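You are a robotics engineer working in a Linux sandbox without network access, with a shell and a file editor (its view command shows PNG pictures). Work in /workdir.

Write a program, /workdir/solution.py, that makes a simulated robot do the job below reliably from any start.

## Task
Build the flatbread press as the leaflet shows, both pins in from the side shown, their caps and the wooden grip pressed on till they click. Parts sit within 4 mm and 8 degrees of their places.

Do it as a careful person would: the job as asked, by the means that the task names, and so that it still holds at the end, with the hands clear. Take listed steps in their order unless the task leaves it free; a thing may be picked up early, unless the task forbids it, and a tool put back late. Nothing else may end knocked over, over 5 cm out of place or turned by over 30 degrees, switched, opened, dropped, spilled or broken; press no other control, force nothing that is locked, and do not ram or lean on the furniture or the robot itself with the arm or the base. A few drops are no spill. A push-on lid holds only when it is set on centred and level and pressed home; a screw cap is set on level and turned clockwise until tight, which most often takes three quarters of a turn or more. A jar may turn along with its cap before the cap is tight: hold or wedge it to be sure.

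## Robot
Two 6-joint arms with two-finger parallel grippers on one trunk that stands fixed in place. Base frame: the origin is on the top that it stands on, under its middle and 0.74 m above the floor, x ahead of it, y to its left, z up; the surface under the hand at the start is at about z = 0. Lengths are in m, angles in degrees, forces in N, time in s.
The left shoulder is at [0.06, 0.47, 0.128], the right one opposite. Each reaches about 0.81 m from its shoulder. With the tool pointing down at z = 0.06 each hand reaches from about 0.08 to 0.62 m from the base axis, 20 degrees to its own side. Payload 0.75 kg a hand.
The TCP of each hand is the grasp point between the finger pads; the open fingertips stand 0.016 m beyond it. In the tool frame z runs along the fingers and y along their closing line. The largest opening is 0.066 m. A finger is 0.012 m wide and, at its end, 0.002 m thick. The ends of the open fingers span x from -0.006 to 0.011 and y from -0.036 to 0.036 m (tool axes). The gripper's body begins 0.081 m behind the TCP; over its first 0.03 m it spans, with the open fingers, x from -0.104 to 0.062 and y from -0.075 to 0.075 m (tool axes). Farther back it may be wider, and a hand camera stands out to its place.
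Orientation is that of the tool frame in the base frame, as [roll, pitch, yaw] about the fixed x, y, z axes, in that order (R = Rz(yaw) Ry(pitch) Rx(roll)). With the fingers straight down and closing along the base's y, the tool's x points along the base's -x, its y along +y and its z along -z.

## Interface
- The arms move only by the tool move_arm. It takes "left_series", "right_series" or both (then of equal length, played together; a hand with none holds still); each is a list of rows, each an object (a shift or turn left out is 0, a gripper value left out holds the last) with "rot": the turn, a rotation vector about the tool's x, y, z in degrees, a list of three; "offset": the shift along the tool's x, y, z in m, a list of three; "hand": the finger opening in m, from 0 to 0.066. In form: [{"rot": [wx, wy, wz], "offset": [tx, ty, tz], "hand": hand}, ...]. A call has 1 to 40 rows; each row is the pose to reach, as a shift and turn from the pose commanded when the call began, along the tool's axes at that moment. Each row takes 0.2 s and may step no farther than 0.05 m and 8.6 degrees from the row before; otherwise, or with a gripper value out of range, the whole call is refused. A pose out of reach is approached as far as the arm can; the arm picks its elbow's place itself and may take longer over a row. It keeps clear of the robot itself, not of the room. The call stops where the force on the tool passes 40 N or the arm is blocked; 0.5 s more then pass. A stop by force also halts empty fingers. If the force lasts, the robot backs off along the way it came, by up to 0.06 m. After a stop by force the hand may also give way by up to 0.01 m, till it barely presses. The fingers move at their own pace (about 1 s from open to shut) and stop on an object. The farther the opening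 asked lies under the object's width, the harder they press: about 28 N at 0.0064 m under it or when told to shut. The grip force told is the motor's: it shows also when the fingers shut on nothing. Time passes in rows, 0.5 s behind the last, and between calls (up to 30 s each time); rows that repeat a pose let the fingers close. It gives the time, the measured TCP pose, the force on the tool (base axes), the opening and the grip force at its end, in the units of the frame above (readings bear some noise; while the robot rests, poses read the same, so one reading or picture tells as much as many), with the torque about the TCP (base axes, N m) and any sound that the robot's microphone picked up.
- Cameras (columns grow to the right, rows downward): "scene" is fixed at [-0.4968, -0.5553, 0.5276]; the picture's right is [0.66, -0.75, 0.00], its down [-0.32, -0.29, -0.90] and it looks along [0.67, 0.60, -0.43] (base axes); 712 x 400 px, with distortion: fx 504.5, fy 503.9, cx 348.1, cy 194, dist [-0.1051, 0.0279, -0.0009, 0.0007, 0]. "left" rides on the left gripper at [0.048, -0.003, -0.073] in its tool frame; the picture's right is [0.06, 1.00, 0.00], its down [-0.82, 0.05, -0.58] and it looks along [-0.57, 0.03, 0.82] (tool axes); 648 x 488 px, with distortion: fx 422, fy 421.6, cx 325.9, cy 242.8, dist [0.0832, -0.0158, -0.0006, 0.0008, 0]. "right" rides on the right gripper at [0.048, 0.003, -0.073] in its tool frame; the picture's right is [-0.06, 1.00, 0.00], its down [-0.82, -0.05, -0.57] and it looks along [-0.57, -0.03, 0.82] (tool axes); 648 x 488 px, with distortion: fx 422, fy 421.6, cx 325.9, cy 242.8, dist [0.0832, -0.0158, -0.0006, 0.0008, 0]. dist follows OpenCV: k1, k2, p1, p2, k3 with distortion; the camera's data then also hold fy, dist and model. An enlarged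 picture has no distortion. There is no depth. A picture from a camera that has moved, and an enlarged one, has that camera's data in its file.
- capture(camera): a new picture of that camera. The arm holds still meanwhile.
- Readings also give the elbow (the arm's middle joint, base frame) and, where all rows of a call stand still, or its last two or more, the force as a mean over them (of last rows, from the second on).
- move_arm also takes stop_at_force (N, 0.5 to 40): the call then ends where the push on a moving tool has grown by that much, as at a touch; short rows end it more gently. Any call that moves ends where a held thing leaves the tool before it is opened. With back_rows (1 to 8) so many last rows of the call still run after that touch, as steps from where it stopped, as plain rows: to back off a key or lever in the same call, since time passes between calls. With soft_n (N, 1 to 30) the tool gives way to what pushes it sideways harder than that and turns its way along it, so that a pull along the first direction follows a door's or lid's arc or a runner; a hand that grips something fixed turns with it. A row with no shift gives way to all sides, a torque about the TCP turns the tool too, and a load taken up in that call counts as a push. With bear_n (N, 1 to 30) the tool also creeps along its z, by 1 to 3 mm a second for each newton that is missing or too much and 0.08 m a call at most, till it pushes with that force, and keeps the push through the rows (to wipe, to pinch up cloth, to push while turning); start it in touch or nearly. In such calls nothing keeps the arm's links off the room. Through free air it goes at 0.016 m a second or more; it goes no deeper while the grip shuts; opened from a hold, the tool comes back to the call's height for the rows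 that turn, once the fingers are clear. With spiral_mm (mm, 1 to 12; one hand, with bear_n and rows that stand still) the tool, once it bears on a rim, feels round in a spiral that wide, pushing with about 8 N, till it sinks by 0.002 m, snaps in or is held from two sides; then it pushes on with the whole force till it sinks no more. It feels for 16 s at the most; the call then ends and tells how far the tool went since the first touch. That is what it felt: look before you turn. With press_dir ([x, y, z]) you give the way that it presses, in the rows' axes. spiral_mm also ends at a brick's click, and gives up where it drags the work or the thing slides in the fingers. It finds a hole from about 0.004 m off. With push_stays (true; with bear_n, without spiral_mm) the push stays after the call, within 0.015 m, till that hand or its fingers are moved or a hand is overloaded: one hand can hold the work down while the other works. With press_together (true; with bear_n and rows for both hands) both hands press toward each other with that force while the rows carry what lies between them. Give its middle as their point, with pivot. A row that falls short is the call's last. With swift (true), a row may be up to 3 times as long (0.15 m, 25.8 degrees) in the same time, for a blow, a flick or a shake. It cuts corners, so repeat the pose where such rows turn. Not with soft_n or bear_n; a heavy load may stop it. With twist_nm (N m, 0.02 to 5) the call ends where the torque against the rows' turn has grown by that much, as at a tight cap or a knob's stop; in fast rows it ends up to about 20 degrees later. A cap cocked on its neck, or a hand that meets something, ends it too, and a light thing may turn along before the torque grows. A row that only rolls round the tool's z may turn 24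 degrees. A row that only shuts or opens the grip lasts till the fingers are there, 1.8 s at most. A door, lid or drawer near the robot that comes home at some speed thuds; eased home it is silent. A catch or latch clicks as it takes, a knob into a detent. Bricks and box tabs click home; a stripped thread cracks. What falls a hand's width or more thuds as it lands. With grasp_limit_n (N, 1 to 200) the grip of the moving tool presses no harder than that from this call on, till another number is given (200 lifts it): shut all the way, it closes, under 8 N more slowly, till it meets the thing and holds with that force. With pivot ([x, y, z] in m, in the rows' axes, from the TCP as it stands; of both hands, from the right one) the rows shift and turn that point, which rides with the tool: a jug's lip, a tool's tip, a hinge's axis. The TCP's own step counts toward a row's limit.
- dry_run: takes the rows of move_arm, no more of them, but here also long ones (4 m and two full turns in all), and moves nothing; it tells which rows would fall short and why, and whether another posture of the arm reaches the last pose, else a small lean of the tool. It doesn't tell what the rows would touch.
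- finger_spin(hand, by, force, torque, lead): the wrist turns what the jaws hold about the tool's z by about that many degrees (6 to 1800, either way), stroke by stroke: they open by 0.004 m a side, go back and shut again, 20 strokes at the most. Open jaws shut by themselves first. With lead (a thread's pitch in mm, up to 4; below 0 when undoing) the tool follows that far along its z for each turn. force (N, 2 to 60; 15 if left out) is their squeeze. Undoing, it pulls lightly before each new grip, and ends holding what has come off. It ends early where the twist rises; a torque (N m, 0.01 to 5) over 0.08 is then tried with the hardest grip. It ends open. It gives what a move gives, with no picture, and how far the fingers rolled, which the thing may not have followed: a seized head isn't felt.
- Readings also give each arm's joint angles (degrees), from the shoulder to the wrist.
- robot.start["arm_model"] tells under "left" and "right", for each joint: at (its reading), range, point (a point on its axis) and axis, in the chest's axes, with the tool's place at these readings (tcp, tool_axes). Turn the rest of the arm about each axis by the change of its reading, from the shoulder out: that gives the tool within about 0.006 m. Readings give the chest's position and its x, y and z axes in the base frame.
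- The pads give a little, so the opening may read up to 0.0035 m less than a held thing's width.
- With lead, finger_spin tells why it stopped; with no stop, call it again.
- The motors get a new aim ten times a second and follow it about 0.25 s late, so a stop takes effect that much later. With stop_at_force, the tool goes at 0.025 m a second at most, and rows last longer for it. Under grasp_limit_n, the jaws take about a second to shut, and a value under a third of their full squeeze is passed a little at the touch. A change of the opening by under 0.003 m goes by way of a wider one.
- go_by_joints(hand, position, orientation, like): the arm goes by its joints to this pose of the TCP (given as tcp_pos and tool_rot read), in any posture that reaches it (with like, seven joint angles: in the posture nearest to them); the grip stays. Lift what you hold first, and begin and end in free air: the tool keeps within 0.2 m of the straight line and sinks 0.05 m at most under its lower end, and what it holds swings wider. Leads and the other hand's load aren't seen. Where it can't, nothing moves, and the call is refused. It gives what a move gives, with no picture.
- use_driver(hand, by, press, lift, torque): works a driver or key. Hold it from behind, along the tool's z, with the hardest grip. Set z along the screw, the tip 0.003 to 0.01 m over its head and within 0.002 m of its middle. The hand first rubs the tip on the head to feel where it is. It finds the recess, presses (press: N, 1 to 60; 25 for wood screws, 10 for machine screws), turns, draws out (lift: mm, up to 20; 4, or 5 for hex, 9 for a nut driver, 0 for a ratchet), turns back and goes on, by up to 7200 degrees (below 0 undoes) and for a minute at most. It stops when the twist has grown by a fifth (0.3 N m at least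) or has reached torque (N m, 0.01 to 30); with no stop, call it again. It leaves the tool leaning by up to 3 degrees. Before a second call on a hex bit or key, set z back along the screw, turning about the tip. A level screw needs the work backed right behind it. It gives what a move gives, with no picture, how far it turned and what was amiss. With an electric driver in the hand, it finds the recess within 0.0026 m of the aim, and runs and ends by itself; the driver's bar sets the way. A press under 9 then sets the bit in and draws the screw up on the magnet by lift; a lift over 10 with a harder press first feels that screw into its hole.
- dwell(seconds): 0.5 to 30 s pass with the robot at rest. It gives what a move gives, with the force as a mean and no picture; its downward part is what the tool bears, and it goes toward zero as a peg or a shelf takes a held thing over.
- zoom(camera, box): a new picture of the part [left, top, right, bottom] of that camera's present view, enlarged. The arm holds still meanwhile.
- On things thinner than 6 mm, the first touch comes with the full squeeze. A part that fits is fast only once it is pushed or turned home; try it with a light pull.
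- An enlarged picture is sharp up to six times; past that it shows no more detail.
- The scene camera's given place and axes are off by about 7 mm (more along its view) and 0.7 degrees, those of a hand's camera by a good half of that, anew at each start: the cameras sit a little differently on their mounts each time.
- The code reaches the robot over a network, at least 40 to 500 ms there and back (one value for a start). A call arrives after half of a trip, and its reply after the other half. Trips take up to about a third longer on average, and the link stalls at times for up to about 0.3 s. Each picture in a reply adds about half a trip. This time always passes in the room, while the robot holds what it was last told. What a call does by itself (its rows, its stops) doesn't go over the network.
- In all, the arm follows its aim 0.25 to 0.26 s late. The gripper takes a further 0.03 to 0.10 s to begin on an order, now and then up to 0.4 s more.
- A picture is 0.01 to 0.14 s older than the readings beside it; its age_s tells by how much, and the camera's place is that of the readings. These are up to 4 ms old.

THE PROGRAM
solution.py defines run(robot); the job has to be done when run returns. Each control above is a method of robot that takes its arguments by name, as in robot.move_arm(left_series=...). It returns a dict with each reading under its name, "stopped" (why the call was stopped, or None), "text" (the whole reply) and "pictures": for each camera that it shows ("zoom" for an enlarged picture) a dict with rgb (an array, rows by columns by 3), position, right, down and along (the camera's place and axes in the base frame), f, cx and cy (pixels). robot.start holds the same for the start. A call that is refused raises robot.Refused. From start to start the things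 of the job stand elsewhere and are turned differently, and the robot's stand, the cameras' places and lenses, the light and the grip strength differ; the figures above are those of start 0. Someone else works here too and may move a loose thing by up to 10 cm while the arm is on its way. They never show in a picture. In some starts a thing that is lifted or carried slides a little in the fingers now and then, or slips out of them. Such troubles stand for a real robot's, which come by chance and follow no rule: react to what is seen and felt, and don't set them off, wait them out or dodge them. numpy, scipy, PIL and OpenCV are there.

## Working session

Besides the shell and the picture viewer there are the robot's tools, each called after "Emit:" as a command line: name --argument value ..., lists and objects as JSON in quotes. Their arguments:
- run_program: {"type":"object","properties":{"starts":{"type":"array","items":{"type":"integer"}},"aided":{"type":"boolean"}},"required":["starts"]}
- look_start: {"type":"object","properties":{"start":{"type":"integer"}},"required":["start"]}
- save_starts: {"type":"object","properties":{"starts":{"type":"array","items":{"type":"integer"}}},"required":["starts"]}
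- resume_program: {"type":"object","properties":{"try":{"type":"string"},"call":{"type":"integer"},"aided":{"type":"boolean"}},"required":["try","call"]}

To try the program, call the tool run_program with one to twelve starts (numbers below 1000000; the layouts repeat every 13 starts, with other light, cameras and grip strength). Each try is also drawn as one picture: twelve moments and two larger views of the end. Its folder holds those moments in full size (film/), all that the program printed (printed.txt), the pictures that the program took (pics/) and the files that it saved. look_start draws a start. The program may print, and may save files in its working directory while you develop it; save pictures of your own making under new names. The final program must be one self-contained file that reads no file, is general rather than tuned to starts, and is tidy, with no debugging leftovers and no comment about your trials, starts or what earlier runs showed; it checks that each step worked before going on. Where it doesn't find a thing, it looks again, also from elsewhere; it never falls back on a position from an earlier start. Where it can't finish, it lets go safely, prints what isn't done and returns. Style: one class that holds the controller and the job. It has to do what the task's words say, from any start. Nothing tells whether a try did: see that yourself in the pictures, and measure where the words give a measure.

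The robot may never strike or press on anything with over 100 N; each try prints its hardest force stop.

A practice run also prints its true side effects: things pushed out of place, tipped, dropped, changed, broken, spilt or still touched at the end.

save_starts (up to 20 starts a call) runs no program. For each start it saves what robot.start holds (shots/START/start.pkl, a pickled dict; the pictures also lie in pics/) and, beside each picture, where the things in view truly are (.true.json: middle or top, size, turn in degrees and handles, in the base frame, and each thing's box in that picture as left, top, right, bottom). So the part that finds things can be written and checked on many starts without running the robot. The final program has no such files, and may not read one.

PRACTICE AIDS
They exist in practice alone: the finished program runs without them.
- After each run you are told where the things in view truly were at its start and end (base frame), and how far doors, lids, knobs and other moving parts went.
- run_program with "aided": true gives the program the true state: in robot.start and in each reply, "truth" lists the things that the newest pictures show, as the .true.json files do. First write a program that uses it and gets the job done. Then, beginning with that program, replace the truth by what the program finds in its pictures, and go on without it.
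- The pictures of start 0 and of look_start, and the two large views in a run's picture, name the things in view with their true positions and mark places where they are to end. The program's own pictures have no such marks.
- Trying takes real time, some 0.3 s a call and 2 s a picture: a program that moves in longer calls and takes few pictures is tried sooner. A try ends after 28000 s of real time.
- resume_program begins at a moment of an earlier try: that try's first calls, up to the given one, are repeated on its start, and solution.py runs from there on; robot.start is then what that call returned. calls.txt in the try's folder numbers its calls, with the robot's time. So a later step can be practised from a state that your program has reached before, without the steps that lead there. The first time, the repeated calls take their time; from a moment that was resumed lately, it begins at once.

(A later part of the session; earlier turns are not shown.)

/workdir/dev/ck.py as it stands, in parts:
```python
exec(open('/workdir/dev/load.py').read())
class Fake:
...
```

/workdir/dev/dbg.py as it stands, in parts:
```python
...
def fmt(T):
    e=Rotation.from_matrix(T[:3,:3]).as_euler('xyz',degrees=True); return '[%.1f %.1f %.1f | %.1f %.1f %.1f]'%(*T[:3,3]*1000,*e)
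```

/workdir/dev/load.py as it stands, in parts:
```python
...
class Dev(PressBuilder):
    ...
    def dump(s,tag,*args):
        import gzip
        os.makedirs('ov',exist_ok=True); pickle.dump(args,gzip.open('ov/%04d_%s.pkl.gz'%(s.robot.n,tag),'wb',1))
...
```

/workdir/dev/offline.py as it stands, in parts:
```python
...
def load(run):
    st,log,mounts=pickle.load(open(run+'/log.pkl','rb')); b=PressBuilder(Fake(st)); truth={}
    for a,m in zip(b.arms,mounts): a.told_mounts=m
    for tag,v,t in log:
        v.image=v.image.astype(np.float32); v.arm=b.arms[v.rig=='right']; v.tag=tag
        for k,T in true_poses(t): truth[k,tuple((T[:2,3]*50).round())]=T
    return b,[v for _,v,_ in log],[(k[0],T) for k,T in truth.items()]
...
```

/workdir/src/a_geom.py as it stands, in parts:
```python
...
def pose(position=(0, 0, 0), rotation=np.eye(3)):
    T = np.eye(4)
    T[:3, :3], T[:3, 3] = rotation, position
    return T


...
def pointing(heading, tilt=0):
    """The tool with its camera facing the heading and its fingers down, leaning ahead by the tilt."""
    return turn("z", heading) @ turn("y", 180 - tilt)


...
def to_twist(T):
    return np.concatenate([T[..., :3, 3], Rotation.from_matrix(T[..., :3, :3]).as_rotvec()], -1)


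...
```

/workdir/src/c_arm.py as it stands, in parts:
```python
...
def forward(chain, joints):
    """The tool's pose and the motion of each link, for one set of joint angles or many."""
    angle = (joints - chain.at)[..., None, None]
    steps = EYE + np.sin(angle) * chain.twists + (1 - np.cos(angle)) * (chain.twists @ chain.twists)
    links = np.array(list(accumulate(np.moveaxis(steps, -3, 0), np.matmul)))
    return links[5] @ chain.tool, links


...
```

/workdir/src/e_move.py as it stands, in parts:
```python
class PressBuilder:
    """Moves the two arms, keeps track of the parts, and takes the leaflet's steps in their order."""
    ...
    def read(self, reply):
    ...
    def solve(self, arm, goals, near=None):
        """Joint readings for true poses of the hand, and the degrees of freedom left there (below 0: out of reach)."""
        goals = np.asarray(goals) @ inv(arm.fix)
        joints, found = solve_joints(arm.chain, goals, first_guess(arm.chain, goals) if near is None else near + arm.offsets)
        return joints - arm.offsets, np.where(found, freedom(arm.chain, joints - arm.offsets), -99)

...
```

```bash
cd /workdir/runs; sed -n 4,14p 032_start30/printed.txt | cut -c1-620;  sed -n 56,82p 032_start30/printed.txt | cut -c1-220; echo; echo ==== 31; sed -n 4,100p 032_start31/printed.txt | cut -c1-200
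```

```text
#50 leaflet [350.0 -70.0 0.0 | 0.0 0.0 -8.0] base [183.0 72.8 0.0 | 0.0 0.0 78.5] plate [247.4 333.1 -2.8 | -0.2 -0.3 81.7] lever [-11.4 -102.8 8.0 | 0.0 0.0 -8.3] low pin [65.2 -302.9 15.8 | 0.0 0.0 89.3] high pin [127.5 -304.6 15.0 | -0.1 0.3 90.1] rest [96.4 -303.8 16.0 | 0.0 0.0 89.7] low cap [19.1 216.1 9.3 | 0.0 -0.0 -111.7] high cap [54.2 307.6 8.8 | 0.0 0.1 -108.2] grip [258.4 -252.3 12.4 | 0.2 0.2 -171.7]
checkpoint survey call 50
#50 sites 10 22 cpu=78
#50 drag [183.0 72.8 0.0 | 0.0 0.0 78.5] [(1, -60, 0), (-1, -60, 0), (1, -20, 0)]
#60 take left base True 39.6 [-93.6 0.3 40.0 | 179.2 -1.2 0.1]
#67 inspect base moved 5 mm 1 deg
#68  -> True [229.2 39.1 -1.5 | -0.4 0.3 19.5]
#68 drag [229.2 39.1 -1.5 | -0.4 0.3 19.5] [(-1, -60, 0), (1, -20, 0)]
#78 take left base True 40.0 [-92.8 0.4 59.3 | 179.6 -0.4 179.6]
#86  -> True [233.4 95.2 0.0 | -0.3 0.1 -39.4]
#86 drag [233.4 95.2 0.0 | -0.3 0.1 -39.4] [(1, -20, 0)]
#298    look [-12.4  -0.4   0.2] [15.3  0.9  0. ] 0.98(126) 1.00(25) 0.98(123) | 0.86(335) 0.93(78) 0.97(87)
#301    look [-6.7 -0.5 -0.1] [15.3  0.5  0.6] 0.97(123) 1.00(22) 0.98(124) | 0.87(289) 0.98(64) 0.99(66)
#304    look [-6.4  0.6 -0.3] [15.6  0.8  0.9] 0.99(130) 1.00(22) 0.97(124) | 0.85(282) 0.96(62) 0.93(66)
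#313    look [-7.1  1.  -0.5] [15.8 -0.8  0.6] 0.92(100) 1.00(24) 0.99(124) | 0.96(76) 0.98(25) 0.00(0)
#317 press [-7.2  1.1 -0.3]
   #319 heard: snap
#325 judge low cap 0.97(185) [-0.3  0.   0.2] 
#328 state base [218.2 81.2 -2.8 | 0.1 -0.2 -59.4] low pin [-1.2 0.5 -0.4 | -0.0 -0.0 0.4] low cap [0.9 -0.4 -0.2 | 15.5 -0.3 0.4]
#328 == mount lever t=552 cpu=109
#340 take right lever True 15.4 [-100.4 -0.2 11.8 | -179.4 -0.1 0.1]
#351    look [ 5.4  0.8 38.6] [ 1.  -0.3  0.4] 0.99(63) 0.99(54) | 0.89(202) 0.87(122)
#355    look [-1.8  0.3 33.6] [ 0.2 -0.1 -0.1] 0.98(76) 0.99(54) | 0.87(193) 0.80(115)
#361    look [ 0.5 -0.9 23.4] [ 0.1  0.3 -0.7] 1.00(58) 1.00(52) | 0.94(225) 0.75(141)
#366    look [ 1.1 -0.2 20. ] [-0.7 -0.3 -0.9] 0.98(56) 1.00(51) | 0.91(226) 0.72(141)
#369    look [ 0.7 -0.2 16.9] [-1.5 -0.3 -0.8] 0.94(65) 1.00(53) | 0.98(220) 0.92(117)
#373    look [ 1.1 -0.5  5.4] [-2.7 -0.5 -0.5] 1.00(51) 0.98(50) | 0.95(237) 0.98(98)
#376    look [ 0.5 -0.3  0.2] [-3.  -0.5 -0.2] 0.99(50) 0.95(52) | 0.94(236) 0.98(88)
#378    look [ 0.5 -0.4  0.4] [-3.4 -0.5 -0.3] 0.99(49) 0.97(52) | 0.94(229) 0.98(88)
Trouble: the right hand can't reach where it has to go.
#380 LET GO [None, None]
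#383 review
#387 judge low cap 0.87(170) [ 2.1  0.1 -0.2] low pin 0.71(107) [-0.7 -0.2 -1.1] plate 0.88(179) [ 1.1 -2.6  0.3] 
Trouble: the plate isn't in its seat.
#387 LET GO [None, None]
#389 review
#391 SEARCH base [0.219 0.083 0.021]
#393 TRUTH base off 1000 {'centre': [0.214, 0.081, 0.033], 'size': [0.16, 0.217, 0.066], 'yaw': -149.0, 'tilt': 0, 'foot_top_z': [0.0, 0.066]}

==== 31
#50 leaflet [340.0 -70.0 0.0 | 0.0 0.0 2.0] base [171.2 74.2 0.0 | 0.0 0.0 -179.8] plate [295.2 403.2 -2.3 | -0.1 -0.1 -100.1] lever [-4.0 -168.5 7.9 | 0.0 -0.0 -8.4] low pin [121.8 -303.9 15.5 | -0.0
checkpoint survey call 50
#50 sites 8 22 cpu=71
#50 drag [171.2 74.2 0.0 | 0.0 0.0 -179.8] [(-1, 0, -14), (-1, 60, 0), (1, 40, 0), (1, 0, 14)]
#63 take left base True 40.2 [-93.3 0.6 58.9 | -179.2 -0.3 -180.0]
#72 TRUTH base off 13 {'centre': [0.157, 0.122, 0.033], 'size': [0.16, 0.217, 0.066], 'yaw': 147.0, 'tilt': 0, 'foot_top_z': [0.0, 0.066]}
#72 inspect base moved 10 mm 5 deg
#73  -> True [161.2 121.6 0.8 | 0.1 0.3 -122.8]
#73 drag [161.2 121.6 0.8 | 0.1 0.3 -122.8] [(1, 40, 0), (1, 0, 14)]
#85 take right base True 40.0 [-93.5 0.1 41.2 | 179.6 -0.9 0.1]
#94 TRUTH base off 23 {'centre': [0.19, 0.103, 0.033], 'size': [0.16, 0.217, 0.066], 'yaw': -176.0, 'tilt': 0, 'foot_top_z': [0.0, 0.066]}
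#94 inspect base moved 25 mm 4 deg
#95  -> True [192.7 102.8 0.5 | -0.3 -1.5 -86.6]
#95 drag [192.7 102.8 0.5 | -0.3 -1.5 -86.6] [(1, 10, 0)]
#106 take left base True 40.0 [99.5 1.4 43.8 | -179.7 1.2 -179.3]
#113 inspect base moved 5 mm 2 deg
#114  -> True [199.6 101.4 0.5 | 0.0 0.1 -80.0]
checkpoint site call 114
#114 == mount plate t=242 cpu=80
#125 take left plate True 15.7 [12.7 0.3 29.1 | -179.2 0.1 -179.8]
#135    look [-0.3  0.4 39. ] [-0.8  1.5 -0.4] 1.00(13) 1.00(203) | 0.87(86) 0.83(193)
#141    look [ 0.3 -1.  37.3] [ 0.3 -0.   0.2] 1.00(17) 1.00(203) | 0.86(86) 0.82(192)
#147    look [ 0.2 -0.7 25.5] [ 0.9 -0.8  0.5] 0.97(29) 0.99(204) | 0.82(105) 0.81(207)
#150    look [-0.3  0.  27.7] [ 0.7 -0.1  0.5] 0.98(33) 0.96(204) | 0.87(106) 0.78(205)
#153    look [-0.9  0.  21.5] [ 1.1 -0.8  0.6] 0.98(37) 1.00(204) | 0.81(107) 0.78(193)
#157    look [ 0.4  0.2 14.6] [ 1.  -0.7  0.6] 0.98(41) 1.00(203) | 0.83(112) 0.77(180)
#161    look [-1.8  0.1  5.4] [ 0.8 -1.1  0.5] 0.96(56) 0.99(203) | 0.84(118) 0.83(172)
#164    look [-1.2  0.1  1.4] [0.6 0.1 0.5] 0.97(63) 0.98(204) | 0.87(117) 0.83(166)
#166    look [-1.   0.1  1.4] [0.5 0.  0.4] 0.96(63) 0.98(204) | 0.85(119) 0.82(167)
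#169    look [0.3 0.3 2.9] [0.4 0.  0.4] 0.95(58) 1.00(204) | 0.85(115) 0.82(166)
#174 judge plate 0.97(386) [1.4 0.4 0.4] 
#176 state base [198.0 101.3 -1.9 | 0.0 -0.5 -79.9] plate [1.4 0.4 0.4 | -0.1 -0.2 0.0]
#176 == mount low pin t=316 cpu=88
#185 take right low pin True 18.7 [0.4 -0.0 8.7 | 179.8 -9.9 -179.7]
#193    look [-66.1  -2.3  -1.5] [14.6  0.6 -0.3] 0.90(168) 0.96(180) | 0.98(317) 0.84(224)
#199    look [-58.    1.    1.2] [14.5  1.4 -1.9] 0.94(185) 1.00(104) | 0.99(306) 1.00(86)
#212    look [-56.9   0.7   0.1] [14.3  1.6 -1.6] 0.92(190) 1.00(119) | 0.99(307) 1.00(84)
#215    look [-53.6  -1.4  -1.7] [14.5  1.3 -1.8] 0.92(193) 0.99(129) | 0.99(306) 1.00(82)
#218    look [-50.2  -0.2   0.4] [14.5  1.2 -1.8] 0.89(186) 1.00(107) | 0.99(305) 1.00(80)
#221    look [-46.3  -0.2  -0.8] [15.   0.5 -0.7] 0.90(157) 1.00(106) | 0.99(309) 0.99(110)
#225    look [-40.6  -0.4  -0.8] [15.3 -0.1 -1.5] 0.90(157) 0.98(101) | 0.98(304) 0.99(133)
#228    look [-38.6  -0.5  -0.8] [15.2 -0.2 -1.6] 0.93(154) 0.99(99) | 0.98(303) 0.97(134)
#231    look [-38.2  -0.6  -0.5] [14.2 -1.1 -1.8] 0.92(154) 0.97(104) | 0.97(300) 0.97(132)
#234    look [-37.8  -0.7  -0.3] [13.8 -0.2 -1.7] 0.86(161) 1.00(103) | 0.98(297) 0.98(140)
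#234 BACK OUT low pin
#242    look [-69.3   0.9  -2. ] [15.2  2.   3.3] 0.92(163) 0.98(177) | 0.98(310) 0.85(229)
#245    look [-66.9   0.9  -0.4] [15.1 -0.1  0.4] 0.84(162) 0.96(178) | 0.99(311) 0.87(225)
#251    look [-59.3  -0.6  -1. ] [14.7  0.5 -0.8] 0.91(199) 1.00(102) | 0.99(298) 0.95(92)
#254    look [-56.8   1.    0.6] [14.6  0.6 -0.8] 0.89(193) 1.00(110) | 0.99(299) 1.00(83)
#258    look [-57.   -0.9   0.2] [14.1  0.9 -1. ] 0.89(195) 0.99(112) | 0.99(300) 1.00(82)
#261    look [-56.6  -0.4   0.4] [14.2  0.8 -1. ] 0.88(194) 0.99(114) | 0.98(294) 1.00(82)
#264    look [-52.6  -0.2   0.3] [14.4  0.8 -1.1] 0.86(194) 1.00(106) | 0.99(296) 1.00(82)
#268    look [-44.4  -0.1  -0.7] [14.8  0.  -1.4] 0.88(162) 0.98(104) | 0.97(285) 0.98(130)
#272    look [-40.1  -0.5   0.4] [14.9  0.  -1.2] 0.90(153) 0.98(101) | 0.97(299) 0.97(139)
#275    look [-38.3  -0.6  -0.1] [14.8  0.1 -1.3] 0.92(154) 0.99(98) | 0.97(303) 0.97(140)
#278    look [-38.3  -0.6  -0.2] [14.8  0.  -1.4] 0.90(158) 1.00(97) | 0.97(295) 0.96(139)
#281    look [-38.2  -0.6  -0.3] [14.7 -0.  -1.4] 0.92(154) 0.99(97) | 0.97(303) 0.98(136)
#281 BACK OUT low pin
#289    look [-69.6   0.7  -2.2] [15.2  1.6  2.4] 0.90(159) 0.96(175) | 0.99(311) 0.82(227)
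#292    look [-68.1   0.4   0.7] [15.  -0.1  0.2] 0.84(162) 0.95(175) | 0.98(306) 0.87(225)
#298    look [-58.6  -0.   -0.2] [14.5  0.5 -0.8] 0.89(197) 1.00(100) | 0.99(299) 0.97(88)
#301    look [-51.8  -0.1  -0.6] [15.1  0.7 -1.1] 0.90(190) 1.00(107) | 0.99(297) 1.00(82)
#304    look [-50.7  -0.3  -0.6] [15.   0.6 -1. ] 0.92(187) 1.00(106) | 0.99(296) 1.00(84)
#307    look [-46.3  -0.   -0.7] [15.4 -0.1 -0.7] 0.85(161) 0.98(104) | 0.98(286) 0.99(114)
#310    look [-45.8  -0.1  -0.6] [15.3 -0.3 -0.2] 0.90(160) 0.98(104) | 0.99(287) 0.98(114)
#313    look [-45.2  -0.2   0.2] [14.8 -0.2 -0.7] 0.88(152) 0.95(107) | 0.98(286) 0.99(118)
#313 BACK OUT low pin
#320    look [-69.2   0.1  -1.5] [15.2  1.   1.3] 0.85(158) 0.95(177) | 0.99(313) 0.85(225)
#323    look [-69.    0.3   0.1] [15.1  0.1  0.6] 0.83(161) 0.96(170) | 0.98(310) 0.89(229)
#329    look [-59.4  -0.3  -0.4] [15.1  0.5 -0.4] 0.88(198) 1.00(98) | 0.99(299) 0.97(95)
#332    look [-52.8  -0.5  -0.6] [14.7  1.2 -0.9] 0.88(189) 1.00(109) | 0.99(299) 1.00(82)
#336    look [-45.5  -0.1  -0.6] [15.4 -0.3 -0.1] 0.89(174) 0.97(106) | 0.99(289) 0.99(123)
#340    look [-38.5  -0.6   0.4] [15.6 -0.6 -1.6] 0.93(145) 0.98(96) | 0.97(285) 0.97(135)
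#343    look [-38.4  -0.5  -0. ] [15.4 -0.6 -1.3] 0.94(142) 0.99(96) | 0.98(285) 0.97(139)
#346    look [-38.3  -0.5  -0.1] [14.9 -0.4 -1.3] 0.92(145) 0.99(95) | 0.98(285) 0.97(135)
#346 BACK OUT low pin
Trouble: the low pin doesn't go in.
#351 LET GO [None, 'low pin']
#352 BACK OUT low pin
#366 review
#368 inspect base moved 9 mm 2 deg
#370 judge plate 0.99(154) [ 1.8  0.8 -0. ] 
Trouble: the plate isn't in its seat.
#370 LET GO [None, None]
#372 review
#375 == mount plate t=519 cpu=109
#386 take left plate True 15.7 [11.8 0.1 28.7 | -179.9 0.8 -179.9]
Trouble: the base isn't seen where it should be.
#390 LET GO ['plate', None]
#410 review
#414 sites 9 22 cpu=128
checkpoint site call 414
#414 == mount plate t=588 cpu=128
#428 take left plate True 16.0 [12.7 0.2 28.9 | -179.7 -0.1 -179.7]
#439    look [ 0.4  1.2 35.5] [-1.4  1.3 -0.3] 1.00(14) 0.99(200) | 0.86(86) 0.84(195)
#444    look [-0.7 -0.2 36.8] [ 0.1  0.3 -0.2] 1.00(18) 0.99(204) | 0.86(87) 0.84(194)
#450    look [-0.5 -0.1 25.6] [ 0.7 -0.5  0.2] 0.94(38) 0.98(197) | 0.84(105) 0.79(207)
```

```bash
cd /workdir/runs; grep -h "judge plate\|judge lever\|BACK OUT.*pin\|== mount.*pin" 032_start{27,32,33,34,35,36,37}/printed.txt | cut -c1-100 | head -50; echo ==== 33; sed -n 5,30p 032_start33/printed.txt | cut -c1-200; sed -n 70,112p 032_start33/printed.txt | cut -c1-200
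```

```text
#141 judge plate 0.94(348) [-0.1 -0.3  0.2] 
#143 == mount low pin t=254 cpu=89
#338 judge lever 0.94(164) [ 0.2 -0.1 -0.1] swing 1.7
#340 == mount high pin t=531 cpu=112
#258 judge plate 0.90(392) [ 0.4 -0.1  0.4] 
#260 == mount low pin t=639 cpu=204
#299 BACK OUT low pin
#504 judge lever 0.85(160) [0.  0.5 0.3] swing -2.2
#506 == mount high pin t=998 cpu=243
#515 judge lever 0.83(80) [-0.  0.  0.] swing -1.4
#518 == mount high pin t=1034 cpu=249
#526 judge lever 0.86(82) [0.  0.1 0. ] swing -1.5
#529 == mount high pin t=1066 cpu=255
#537 judge lever 0.86(102) [0.3 0.3 0.2] swing 1.5
#540 == mount high pin t=1097 cpu=258
#548 judge lever 0.83(94) [0.2 0.2 0.2] swing 1.5
#556 judge lever 0.82(87) [0.1 0.2 0.1] swing 1.7
#205 judge plate 0.96(360) [0.6 0.5 0.4] 
#207 == mount low pin t=455 cpu=117
#135 judge plate 0.91(383) [-0.9  0.   0.3] 
#137 == mount low pin t=268 cpu=109
#324 judge lever 0.88(144) [ 0.2  0.5 -0.2] swing -0.9
#326 == mount high pin t=508 cpu=146
#439 judge lever 0.81(85) [ 0.2 -0.5 -0. ] swing 0.6
#264 judge plate 0.91(424) [ 0.2 -0.5  0.5] 
#266 == mount low pin t=584 cpu=115
#455 judge lever 0.85(148) [-0.3  0.9 -0.2] swing 0.8
#457 == mount high pin t=871 cpu=147
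#161 judge plate 0.91(375) [-0.1 -0.6  0.6] 
#163 == mount low pin t=290 cpu=105
#187 judge plate 0.98(176) [ 0.1 -0.9 -0.1] 
#188 == mount low pin t=333 cpu=114
#437 judge lever 0.87(184) [-0.8  0.7 -0.1] swing -0.6
#439 == mount high pin t=654 cpu=174
#321 judge plate 0.90(370) [ 0.2 -0.4  0.4] 
#323 == mount low pin t=680 cpu=159
#459 judge plate 0.79(155) [ 1.5 -0.9 -0. ] 
#460 == mount low pin t=873 cpu=167
#590 judge plate 0.86(201) [ 0.6 -0.7 -0.1] 
#591 == mount low pin t=1057 cpu=175
#709 judge plate 0.74(228) [ 1.3 -0.3 -0.1] 
#710 == mount low pin t=1222 cpu=182
#828 judge plate 0.84(180) [ 0.1 -0.9 -0.2] 
#829 == mount low pin t=1388 cpu=190
#958 judge plate 0.84(225) [ 0.3 -0.6 -0.2] 
#959 == mount low pin t=1568 cpu=198
#1073 judge plate 0.80(200) [ 0.2 -1.   0.1] 
#1074 == mount low pin t=1730 cpu=206
==== 33
#78  found high pin [115.8 -306.9 15.4 | 0.0 -0.1 89.1]
#78 leaflet [390.0 -90.0 0.0 | 0.0 0.0 4.0] base [169.4 79.5 0.0 | 0.0 0.0 105.3] plate [298.3 338.3 -1.6 | 0.2 -0.1 173.4] lever [98.0 -80.9 9.2 | -0.1 -0.2 -0.5] low pin [52.0 -305.5 15.8 | -0.0 0.0
checkpoint survey call 78
#78 sites 8 22 cpu=95
#78 drag [169.4 79.5 0.0 | 0.0 0.0 105.3] [(-1, 90, 0), (1, 60, 0), (1, 0, 28)]
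#87 take left base True 39.9 [99.3 0.4 59.5 | -180.0 -1.0 0.2]
#95 TRUTH base off 12 {'centre': [0.212, 0.142, 0.033], 'size': [0.16, 0.217, 0.066], 'yaw': 94.0, 'tilt': 0, 'foot_top_z': [0.0, 0.066]}
#95 inspect base moved 5 mm 1 deg
#96  -> True [204.3 138.8 1.9 | 0.4 -1.1 -176.6]
#96 drag [204.3 138.8 1.9 | 0.4 -1.1 -176.6] [(1, 50, 0), (1, 0, 14), (1, 30, 0)]
#99 TRUTH base off 74 {'centre': [0.141, 0.176, 0.033], 'size': [0.16, 0.217, 0.066], 'yaw': 92.0, 'tilt': 0, 'foot_top_z': [0.0, 0.066]}
#99 take left base False 66.0 
#101 SEARCH base [0.205 0.139 0.022]
#103  found base [134.0 172.2 -0.5 | 0.3 -0.3 -177.6]
#105 inspect base moved 77 mm 1 deg
#106  -> True [134.5 172.3 -0.1 | 0.2 -0.1 -177.6]
#106 drag [134.5 172.3 -0.1 | 0.2 -0.1 -177.6] [(1, 0, -56), (1, 80, 0), (1, 0, 42)]
#115 take left base True 40.2 [-93.2 -0.7 41.5 | -179.4 0.1 0.2]
#124 inspect base moved 8 mm 1 deg
#125  -> True [199.8 136.1 -0.8 | 0.6 -0.4 -137.1]
#125 drag [199.8 136.1 -0.8 | 0.6 -0.4 -137.1] [(1, 60, 0), (1, 0, 28), (1, -20, 0), (1, 0, 14)]
#136 take right base True 40.0 [-93.6 0.7 41.1 | 179.5 -0.8 -0.2]
#145 TRUTH base off 26 {'centre': [0.252, 0.102, 0.033], 'size': [0.16, 0.217, 0.066], 'yaw': -170.0, 'tilt': 0, 'foot_top_z': [0.0, 0.066]}
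#145 inspect base moved 24 mm 4 deg
#146  -> True [243.5 99.2 -0.5 | -0.4 -0.2 -79.5]
checkpoint site call 146
   #336 heard: snap
#342 judge low cap 0.94(186) [ 1.3  0.  -0.3] 
#345 state base [242.0 98.2 -2.5 | 0.2 -0.5 -80.0] low pin [-0.4 -0.2 -0.4 | 0.0 -0.0 -0.0] low cap [1.7 0.2 -0.6 | 3.8 -0.0 0.1]
#345 == mount lever t=650 cpu=138
#348 TRUTH plate off 15 {'centre': [0.255, 0.086, 0.033], 'size': [0.152, 0.182, 0.026], 'yaw': -169.0, 'tilt': 0, 'foot_top_z': [0.02, 0.046]}
#356 take right lever True 15.5 [-98.5 -0.1 30.7 | -179.8 10.0 0.1]
Trouble: the lever slipped out of the fingers.
#357 LET GO [None, None]
   #358 stopped: stopped in row 1 (right hand): the held thing left the tool; the commanded pose is now the measured one
#361 SEARCH lever [ 0.201 -0.081  0.   ]
#364 TRUTH lever off 1000 {'centre': [0.215, -0.08, 0.008], 'size': [0.016, 0.016, 0.246], 'yaw': -91.0, 'tilt': 90, 'foot_top_z': [0.0, 0.016]}
#364  found lever [95.5 -80.5 8.0 | 0.0 0.1 -1.3]
#364 review
#369 judge low cap 0.92(177) [ 1.   0.2 -0.1] low pin 0.83(101) [-0.5 -0.4 -0.7] plate 1.00(226) [0.4 0.9 0.2] 
#370 == mount lever t=699 cpu=143
#389 take right lever True 15.5 [-99.4 0.6 30.6 | 179.2 9.7 -0.3]
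#392 TRUTH lever off 13 {'centre': [0.213, -0.087, 0.047], 'size': [0.016, 0.016, 0.246], 'yaw': -93.0, 'tilt': 90, 'foot_top_z': [0.039, 0.055]}
#398    look [ 6.7  2.4 39.7] [-0.3  3.  -1.3] 1.00(49) 0.81(92) | 0.84(249) 0.80(80)
#402    look [-0.4  0.6 34. ] [ 0.5  0.4 -0.5] 1.00(47) 0.92(94) | 0.84(221) 0.74(75)
#408    look [-1.5  0.3 26.2] [ 1.4  0.2 -0.1] 1.00(80) 1.00(89) | 0.86(207) 0.92(106)
#411    look [-0.4  0.5 15.8] [1.5 0.1 0. ] 1.00(76) 0.96(90) | 0.97(112) 0.91(82)
#414    look [-0.   0.4 16.1] [ 1.3  0.3 -0.2] 1.00(73) 0.97(90) | 0.90(106) 0.87(83)
#417    look [-0.7  0.4 12.5] [1.2 0.1 0. ] 1.00(66) 0.97(91) | 0.96(129) 0.80(77)
#420    look [-0.8  0.6 12.8] [ 1.1  0.2 -0.1] 1.00(72) 0.93(90) | 0.97(127) 0.77(76)
#423    look [-0.9  0.6 13. ] [ 0.9  0.2 -0. ] 1.00(74) 0.94(90) | 0.96(126) 0.77(76)
#423 BACK OUT lever
#430    look [ 3.6 -1.  32.3] [-0.6 -0.3  0. ] 1.00(56) 0.79(90) | 0.84(229) 0.71(70)
#442    look [ 2.8 -2.6 21.6] [-1.1 -0.9 -0.2] 0.95(77) 0.74(91) | 0.80(182) 0.87(68)
#454    look [ 2.3 -4.9 32.8] [0.1 0.5 0. ] 0.97(69) 0.98(89) | 0.85(258) 0.82(78)
#466    look [ 2.3 -1.3 19.7] [0.2 0.3 0.2] 1.00(79) 0.74(90) | 0.85(161) 0.94(63)
Trouble: the right hand can't reach where it has to go.
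#466 LET GO [None, 'lever']
#467 BACK OUT lever
Trouble: the right hand can't reach where it has to go.
#469 LET GO [None, 'lever']
#470 BACK OUT lever
Trouble: the right hand can't reach where it has to go.
#473 LET GO [None, 'lever']
#474 BACK OUT lever
Trouble: the right hand can't reach where it has to go.
#476 LET GO [None, 'lever']
#477 BACK OUT lever
Trouble: the right hand can't reach where it has to go.
```

```bash
cd /workdir/runs; echo ==== 35; sed -n 4,52p 032_start35/printed.txt | grep -v "   look"| cut -c1-200; echo ...; sed -n 96,170p 032_start35/printed.txt | cut -c1-200
```

```text
==== 35
#52 SEARCH high pin None
#80  found high pin [117.5 -304.2 16.1 | 0.0 -0.0 89.0]
#80 leaflet [420.0 10.0 0.0 | 0.0 0.0 2.0] base [227.6 100.0 0.0 | 0.0 0.0 56.2] plate [296.6 368.7 -2.3 | 0.3 0.2 72.0] lever [87.5 -103.2 7.9 | 0.0 0.0 -19.3] low pin [55.0 -304.6 15.8 | -0.0 -0.0 8
checkpoint survey call 80
#80 sites 12 22 cpu=84
#80 drag [227.6 100.0 0.0 | 0.0 0.0 56.2] [(1, 0, -42), (1, -50, 0), (1, 0, -28), (1, -10, 0)]
#91 take left base True 40.2 [100.7 -0.3 40.5 | 179.0 -0.5 -179.8]
#100 TRUTH base off 24 {'centre': [0.257, 0.031, 0.033], 'size': [0.16, 0.217, 0.066], 'yaw': -85.0, 'tilt': 0, 'foot_top_z': [0.0, 0.066]}
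#100 inspect base moved 22 mm 1 deg
#101  -> True [255.0 28.4 -0.5 | -0.4 -0.2 4.7]
#101 drag [255.0 28.4 -0.5 | -0.4 -0.2 4.7] [(1, 0, -56)]
#104 take left base False 65.9 
#107  -> True [254.4 28.9 -0.4 | -0.2 -0.2 4.8]
#107 drag [254.4 28.9 -0.4 | -0.2 -0.2 4.8] [(1, 0, -56)]
#111 take left base False 65.9 
#114  -> True [254.9 28.6 -0.3 | -0.4 0.0 4.6]
#114 drag [254.9 28.6 -0.3 | -0.4 0.0 4.6] [(1, 0, -56)]
#118 take left base False 65.9 
#121  -> True [254.7 28.5 -0.1 | -0.5 0.1 4.6]
#121 drag [254.7 28.5 -0.1 | -0.5 0.1 4.6] [(1, 0, -56)]
#125 take left base False 65.9 
#128  -> True [254.8 28.3 -0.2 | -0.5 0.1 4.6]
#128 drag [254.8 28.3 -0.2 | -0.5 0.1 4.6] [(1, 0, -56)]
#131 take left base False 65.9 
#134  -> True [254.8 28.5 -0.2 | -0.5 0.0 4.6]
#134 drag [254.8 28.5 -0.2 | -0.5 0.0 4.6] [(1, 0, -56)]
#151 take left base True 40.1 [99.4 -0.5 42.2 | 179.2 0.7 180.0]
   #152 stopped: stopped in row 23 (left hand): the held thing left the tool; the commanded pose is now the measured one
#158 TRUTH base off 69 {'centre': [0.235, 0.033, 0.033], 'size': [0.16, 0.217, 0.066], 'yaw': -83.0, 'tilt': 0, 'foot_top_z': [0.0, 0.066]}
#158 SEARCH base [0.166 0.027 0.019]
#160  found base [232.5 31.4 0.1 | -0.0 -0.0 7.1]
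#162 inspect base moved 66 mm 7 deg
#163  -> True [232.4 30.7 0.2 | -0.1 -0.1 7.4]
#163 drag [232.4 30.7 0.2 | -0.1 -0.1 7.4] [(1, 0, -28), (1, -10, 0)]
#174 take left base True 39.9 [100.4 -0.6 43.2 | 179.2 0.4 179.9]
   #175 stopped: stopped in row 18 (left hand): the held thing left the tool; the commanded pose is now the measured one
#183 TRUTH base off 69 {'centre': [0.225, 0.033, 0.033], 'size': [0.16, 0.217, 0.066], 'yaw': -82.0, 'tilt': 0, 'foot_top_z': [0.0, 0.066]}
#183 SEARCH base [0.161 0.009 0.023]
#185  found base [222.7 31.3 0.2 | -0.1 -0.0 7.9]
#187 inspect base moved 66 mm 16 deg
#188  -> True [222.6 30.7 0.1 | -0.1 -0.2 8.2]
#188 drag [222.6 30.7 0.1 | -0.1 -0.2 8.2] [(1, -10, 0), (1, 0, -28)]
#197 take left base True 40.1 [100.4 -0.3 42.7 | 179.3 0.3 -179.9]
#206 TRUTH base off 23 {'centre': [0.219, 0.027, 0.033], 'size': [0.16, 0.217, 0.066], 'yaw': -89.0, 'tilt': 0, 'foot_top_z': [0.0, 0.066]}
#206 inspect base moved 21 mm 4 deg
#207  -> True [215.6 24.8 0.0 | 0.2 0.2 1.1]
checkpoint site call 207
#207 == mount plate t=501 cpu=110
#218 take left plate True 15.6 [12.4 -0.3 28.6 | 179.1 0.0 -179.7]
...
#438    look [-0.3 -0.6 15.9] [-2.9  0.1  0.1] 0.93(60) 1.00(61) | 0.89(225) 0.88(117)
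#442    look [-0.6 -0.8  7. ] [-3.4  0.4  0.4] 1.00(58) 0.95(57) | 0.91(236) 0.87(100)
#445    look [-0.8 -0.8  1.8] [-2.8  0.3  0.5] 0.99(50) 0.83(54) | 0.93(223) 0.90(92)
#447    look [-0.8 -0.7  1.8] [-2.5  0.3  0.5] 0.97(48) 0.85(56) | 0.93(223) 0.91(92)
#450    look [-0.7 -0.8  3. ] [-3.1  0.8  0.2] 0.97(57) 0.79(56) | 0.91(236) 0.90(91)
#455 judge lever 0.85(148) [-0.3  0.9 -0.2] swing 0.8
#457 state base [216.3 25.3 -0.5 | -0.1 -0.1 1.0] low cap [-0.0 0.0 0.0 | -0.0 0.0 0.0] lever [-0.3 0.9 -0.2 | -0.2 -0.1 -0.0]
#457 == mount high pin t=871 cpu=147
#470 take right high pin True 18.4 [0.2 -0.0 8.1 | 179.7 -8.9 -179.6]
#478    look [-68.3   2.3  -0.2] [15.2  1.3  1.3] 0.99(149) 0.99(188) | 0.95(269) 0.87(192)
#482    look [-68.6   1.1   0.9] [15.1  0.4  0.5] 0.99(155) 0.98(188) | 0.96(269) 0.86(197)
#488    look [-57.3   0.6   0.6] [14.8  0.1  0.1] 0.98(151) 0.98(139) | 0.98(231) 0.90(163)
#491    look [-52.7  -1.1   0.6] [15.  -0.5 -0.9] 0.97(158) 0.99(123) | 0.97(232) 0.85(154)
#495    look [-46.9  -0.6   0.3] [15.2 -0.4 -0.8] 0.98(125) 1.00(110) | 0.97(231) 0.83(143)
#499    look [-40.1  -0.7   0.5] [15.3 -0.6 -0.9] 0.98(116) 1.00(96) | 0.98(230) 0.83(138)
#503    look [-32.   -0.8   0.5] [15.4 -0.7 -0.6] 0.98(102) 0.99(89) | 0.98(231) 0.81(128)
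#507    look [-24.9  -0.5   0.7] [15.4 -0.9 -0.6] 0.97(96) 0.96(85) | 0.98(229) 0.83(105)
#511    look [-17.2  -0.6   1. ] [15.3 -1.1 -0.5] 0.96(89) 0.96(72) | 0.98(229) 0.81(72)
#515    look [-9.6 -1.1  0.6] [15.4 -0.7 -0.8] 0.97(74) 0.95(73) | 0.96(225) 0.89(85)
#519    look [-3.8 -1.   0.2] [15.2 -0.2 -1.1] 0.98(83) 0.97(81) | 0.95(230) 0.89(79)
#522    look [-3.2 -0.9  0.3] [15.4 -0.2 -1. ] 0.97(85) 0.95(81) | 0.95(228) 0.91(79)
#526 judge high pin 0.94(274) [-3.3 -0.8  1. ] swing 2.2
#528 state base [215.9 25.2 0.8 | -0.1 -0.2 1.3] lever [-0.0 0.4 -0.1 | 0.0 0.1 0.5] high pin [-3.3 -0.8 1.0 | 0.0 -1.4 -0.5]
#528 == mount high cap t=964 cpu=158
#548 take left high cap True 19.0 [3.1 -0.0 10.4 | 179.0 -24.3 -179.9]
#557    look [-23.7  -0.8  -1.9] [ 1.3  0.4 -0.4] 0.91(175) 0.85(51) 0.95(127) | 0.96(377) 0.95(125) 0.93(121)
#560    look [-22.7  -0.5   0.1] [ 0.9  0.3 -0.2] 0.92(163) 0.86(36) 0.96(127) | 0.96(377) 0.94(126) 0.91(121)
#566    look [-12.8   0.7   0.1] [ 1.5 -0.5 -0.4] 0.96(166) 1.00(19) 0.98(127) | 0.97(256) 0.96(52) 0.97(98)
#569    look [-12.4   0.3   0.4] [ 1.8 -0.7 -0.1] 0.97(164) 1.00(19) 0.97(127) | 0.97(258) 0.92(50) 0.97(96)
#572    look [-7.3  0.6  0.3] [ 1.7  0.7 -0.1] 0.97(176) 1.00(21) 0.97(127) | 0.96(239) 0.85(33) 0.97(77)
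#575    look [-6.6  0.7 -0.5] [2.2 0.9 0.6] 0.96(150) 1.00(25) 0.95(128) | 0.96(239) 0.94(32) 0.98(68)
#578    look [-6.7  0.8  0.3] [2.4 0.6 0.3] 0.96(177) 1.00(25) 0.95(130) | 0.96(235) 1.00(31) 0.92(63)
#578 BACK OUT high cap
#584    look [-22.6  -0.6  -1.3] [ 0.2 -1.7 -0.2] 0.96(153) 0.93(29) 0.94(127) | 0.96(364) 0.96(110) 0.93(126)
#588    look [-23.4   0.7   0.3] [-0.1  0.6 -0.1] 0.96(158) 0.93(34) 0.95(127) | 0.92(365) 0.96(110) 0.94(121)
#594    look [-12.5   1.4   1.1] [-0.4  1.1  0.3] 0.98(169) 1.00(24) 0.95(127) | 0.95(236) 0.97(32) 0.95(84)
#597    look [-13.2  -0.1   0.2] [-0.2  1.6  0.4] 0.98(157) 1.00(23) 0.96(127) | 0.96(236) 0.98(35) 0.97(83)
#600    look [-8.2  0.6 -0.4] [-0.1  1.7  0.5] 0.94(160) 1.00(26) 0.96(130) | 0.96(230) 1.00(30) 0.96(61)
#603    look [-7.7 -0.2 -0.2] [-0.1  1.5  0.8] 0.96(179) 0.97(31) 0.95(130) | 0.95(231) 0.97(28) 0.96(50)
#606    look [-7.7  0.1 -1.2] [-0.4  1.1  0.6] 0.92(191) 0.97(37) 0.97(130) | 0.96(237) 0.96(34) 0.91(44)
#606 BACK OUT high cap
#611    look [-24.8   0.6  -0.6] [-0.6 -0.4  0.2] 0.92(167) 0.83(42) 0.96(128) | 0.95(381) 0.96(112) 0.94(105)
#617    look [-12.9  -0.6   0.4] [-0.2 -0.2  0.5] 0.94(188) 0.99(33) 0.95(128) | 0.94(243) 0.98(41) 0.96(64)
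#621    look [-12.6   0.3   0.2] [0.  0.1 0.6] 0.95(188) 0.99(33) 0.96(130) | 0.95(242) 1.00(41) 0.97(68)
#624    look [-7.6  0.3 -0.3] [ 0.1 -0.5  0.1] 0.93(171) 0.97(35) 0.97(128) | 0.95(240) 0.97(39) 0.98(45)
#627    look [-7.   0.3 -0.8] [-0.1 -0.1  0.3] 0.92(201) 0.96(37) 0.98(130) | 0.96(239) 0.98(38) 0.93(43)
#630    look [-7.  -0.3 -0.9] [-0.2  0.3  0.5] 0.91(200) 0.96(37) 0.98(130) | 0.95(239) 0.98(37) 0.96(43)
#630 BACK OUT high cap
#636    look [-23.6   0.5   1.5] [-0.3  0.2 -0.1] 0.97(173) 0.89(33) 0.95(128) | 0.91(381) 0.96(114) 0.94(104)
#642    look [-12.5   0.2  -0.6] [ 0.1 -0.4 -0.4] 0.94(185) 0.97(34) 0.97(129) | 0.95(242) 1.00(42) 0.96(58)
#645    look [-7.7 -0.  -0.6] [-0.1 -0.8  0.4] 0.90(164) 0.97(37) 0.98(127) | 0.95(241) 0.95(39) 0.98(43)
#648    look [-7.1  0.3 -0.5] [-0.1 -0.3 -0.2] 0.89(167) 0.95(37) 0.97(128) | 0.95(242) 0.96(39) 0.98(43)
#651    look [-7.1 -0.4 -0.5] [-0.1 -0.1  0.5] 0.88(166) 0.96(37) 0.98(128) | 0.96(242) 0.98(39) 0.96(43)
#651 BACK OUT high cap
Trouble: the high cap doesn't go in.
#654 LET GO ['high cap', None]
#666 review
#669 SEARCH base [0.215 0.026 0.021]
#671  found base [215.8 25.4 0.1 | -0.2 -0.2 1.3]
#675 judge high pin 0.86(187) [-11.8   0.3  -0.1] lever 0.99(74) [-0.2  1.  -0. ] swing 1.2
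#677 judge low cap 0.87(166) [ 1.2 -0.1 -0.6] low pin 0.75(103) [-0.2  0.7 -0.4] lever 0.79(177) [ 0.4 -0.1  0. ] plate 0.99(89) [1.  5.4 0. ] swing 2.2
Trouble: the plate isn't in its seat.
#677 LET GO [None, None]
#679 review
#681 SEARCH base [0.214 0.025 0.02 ]
#683  found base [215.5 25.6 -0.0 | -0.3 -0.2 1.3]
#685 SEARCH base [0.215 0.026 0.02 ]
#687  found base [215.4 25.5 0.1 | -0.3 -0.2 1.4]
#689 SEARCH base [0.215 0.026 0.02 ]
#691  found base [215.4 25.7 0.1 | -0.2 -0.2 1.3]
#693 SEARCH base [0.215 0.026 0.02 ]
#695  found base [215.6 25.5 0.3 | -0.2 -0.2 1.3]
#697 SEARCH base [0.216 0.026 0.02 ]
#699  found base [215.6 25.6 0.0 | -0.3 -0.2 1.4]
#701 SEARCH base [0.215 0.026 0.02 ]
```

```bash
cd /workdir; cp solution.py /tmp/harness.py; cat > solution.py <<'E'
exec(open('/workdir/dev/load.py').read())
def run(robot):
    b=PressBuilder(robot); b.places={}; b.floor=0
    out=[]
    for arm in b.arms:
        side=np.sign(arm.chain.points[0,1])
        def probe(goal,say=False):
            v=to_twist(inv(forward(arm.chain,arm.aim)[0])@goal)
            t=robot.dry_run(**{arm.hand+'_series':[{'offset':v[:3].tolist(),'rot':(v[3:]/DEG).tolist()}]})['text']
            j,f=b.solve(arm,goal)
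            out.append((arm.hand,goal,j,t))
            if say: print(arm.hand,fmt(goal),(j/DEG).round(0),t[:400].replace('\n',' '))
        for y in (0.37,0.346,0.32,0.3):
            for x in (0.187,0.12,0.06):
                probe(pose((x,y*side*(1 if x>0.15 else 0.9),0.02))@pointing(-90*side,10),arm.hand=='left')
        for y in (0.06,0.09,0.11,0.13):
            probe(pose((0.24,-y*side,0.07))@pointing(-90*side,0),arm.hand=='left')
    pickle.dump(out,open('probe.pkl','wb'))
E
```

```text
(no output)
```

Emit:
run_program --starts '[28]'

```text
start 28: the program ran to its end; ended at 12 s after 32 calls; force stops 0; side effects: none; picture: runs/033_start28/film.png
truly, at the start (base frame, m): press base middle [0.194, -0.005, 0.033], turned 87.0 degrees; press plate middle [0.123, -0.289, 0.013], turned -104.0 degrees; press lever middle [0.127, 0.145, 0.008], turned 97.0 degrees; hinge pin middle [0.242, 0.326, 0.016], turned 180.0 degrees; hinge pin middle [0.178, 0.326, 0.016], turned 180.0 degrees; wooden grip middle [-0.041, 0.261, 0.012], turned 124.0 degrees; pin cap middle [0.262, -0.176, 0.01], turned -166.0 degrees; pin cap middle [0.324, -0.174, 0.01], turned -159.0 degrees
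truly, at the end (base frame, m): press base middle [0.194, -0.005, 0.033], turned 87.0 degrees; press plate middle [0.123, -0.289, 0.013], turned -104.0 degrees; press lever middle [0.127, 0.145, 0.008], turned 97.0 degrees; hinge pin middle [0.242, 0.326, 0.016], turned 180.0 degrees; hinge pin middle [0.178, 0.326, 0.016], turned 180.0 degrees; wooden grip middle [-0.041, 0.261, 0.012], turned 124.0 degrees; pin cap middle [0.262, -0.176, 0.01], turned -166.0 degrees; pin cap middle [0.324, -0.174, 0.01], turned -159.0 degrees
 by 0.021 m and 5.0 degrees; no clear posture reaches the last pose from here; it does with the tool turned by [11.0, 10.0, -2.0] degrees about the base axes)
left [187.0 346.0 20.0 | 180.0 10.0 90.0] [ 35. -22. 157.  13.  40. -64.] every row is in reach
left [120.0 311.4 20.0 | 180.0 10.0 90.0] [ 64. -26. 160.   7.  38. -31.] every row is in reach
left [60.0 311.4 20.0 | 180.0 10.0 90.0] [ 90. -30. 162.  -0.  38.  -0.] left hand would fall short: row 1 (row 1: the arm would meet the robot's body; short by 0.012 m and 3.0 degrees; no clear posture reaches the last pose from here; it does with the tool turned by [11.0, 10.0, -2.0] degrees about the base axes)
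left [187.0 320.0 20.0 | 180.0 10.0 90.0] [ 42. -18. 154.  12.  38. -57.] every row is in reach
left [120.0 288.0 20.0 | 180.0 10.0 90.0] [ 68. -21. 156.   6.  36. -27.] every row is in reach
left [60.0 288.0 20.0 | 180.0 10.0 90.0] [ 90. -24. 158.  -0.  36.  -0.] every row is in reach
left [187.0 300.0 20.0 | 180.0 10.0 90.0] [ 47. -15. 152.  11.  37. -52.] every row is in reach
left [120.0 270.0 20.0 | 180.0 10.0 90.0] [ 70. -17. 153.   6.  35. -25.] every row is in reach
left [60.0 270.0 20.0 | 180.0 10.0 90.0] [ 90. -20. 155.  -0.  35.  -0.] every row is in reach
left [240.0 -60.0 70.0 | 180.0 0.0 90.0] [ 71.  47.  46.  -0.  86. -19.] left hand would fall short: row 1 (row 1: the arm would meet the other arm; short by 0.215 m and 47.0 degrees; no clear posture reaches the last pose from here; it does with the tool turned by [0.0, -15.0, 0.0] degrees about the base axes)
left [240.0 -90.0 70.0 | 180.0 0.0 90.0] [ 72.  62.  17.  -0. 101. -18.] left hand would fall short: row 1 (row 1: the arm would meet the other arm; short by 0.238 m and 49.0 degrees; no clear posture reaches the last pose from here; it does with the tool turned by [-11.0, -11.0, 0.0] degrees about the base axes)
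left [240.0 -110.0 70.0 | 180.0 0.0 90.0] [ 73.  58.  26.  -0.  96. -17.] left hand would fall short: row 1 (row 1: the arm would meet the other arm; short by 0.248 m and 50.0 degrees; no clear posture reaches the last pose from here; it does with the tool turned by [-21.0, -21.0, 0.0] degrees about the base axes)
left [240.0 -130.0 70.0 | 180.0 0.0 90.0] [ 73.  59.  25.  -0.  96. -17.] left hand would fall short: row 1 (row 1: the arm would meet the other arm; short by 0.26 m and 50.0 degrees; no clear posture reaches the last pose from here; it does with the tool turned by [-21.0, -21.0, 0.0] degrees about the base axes)
```

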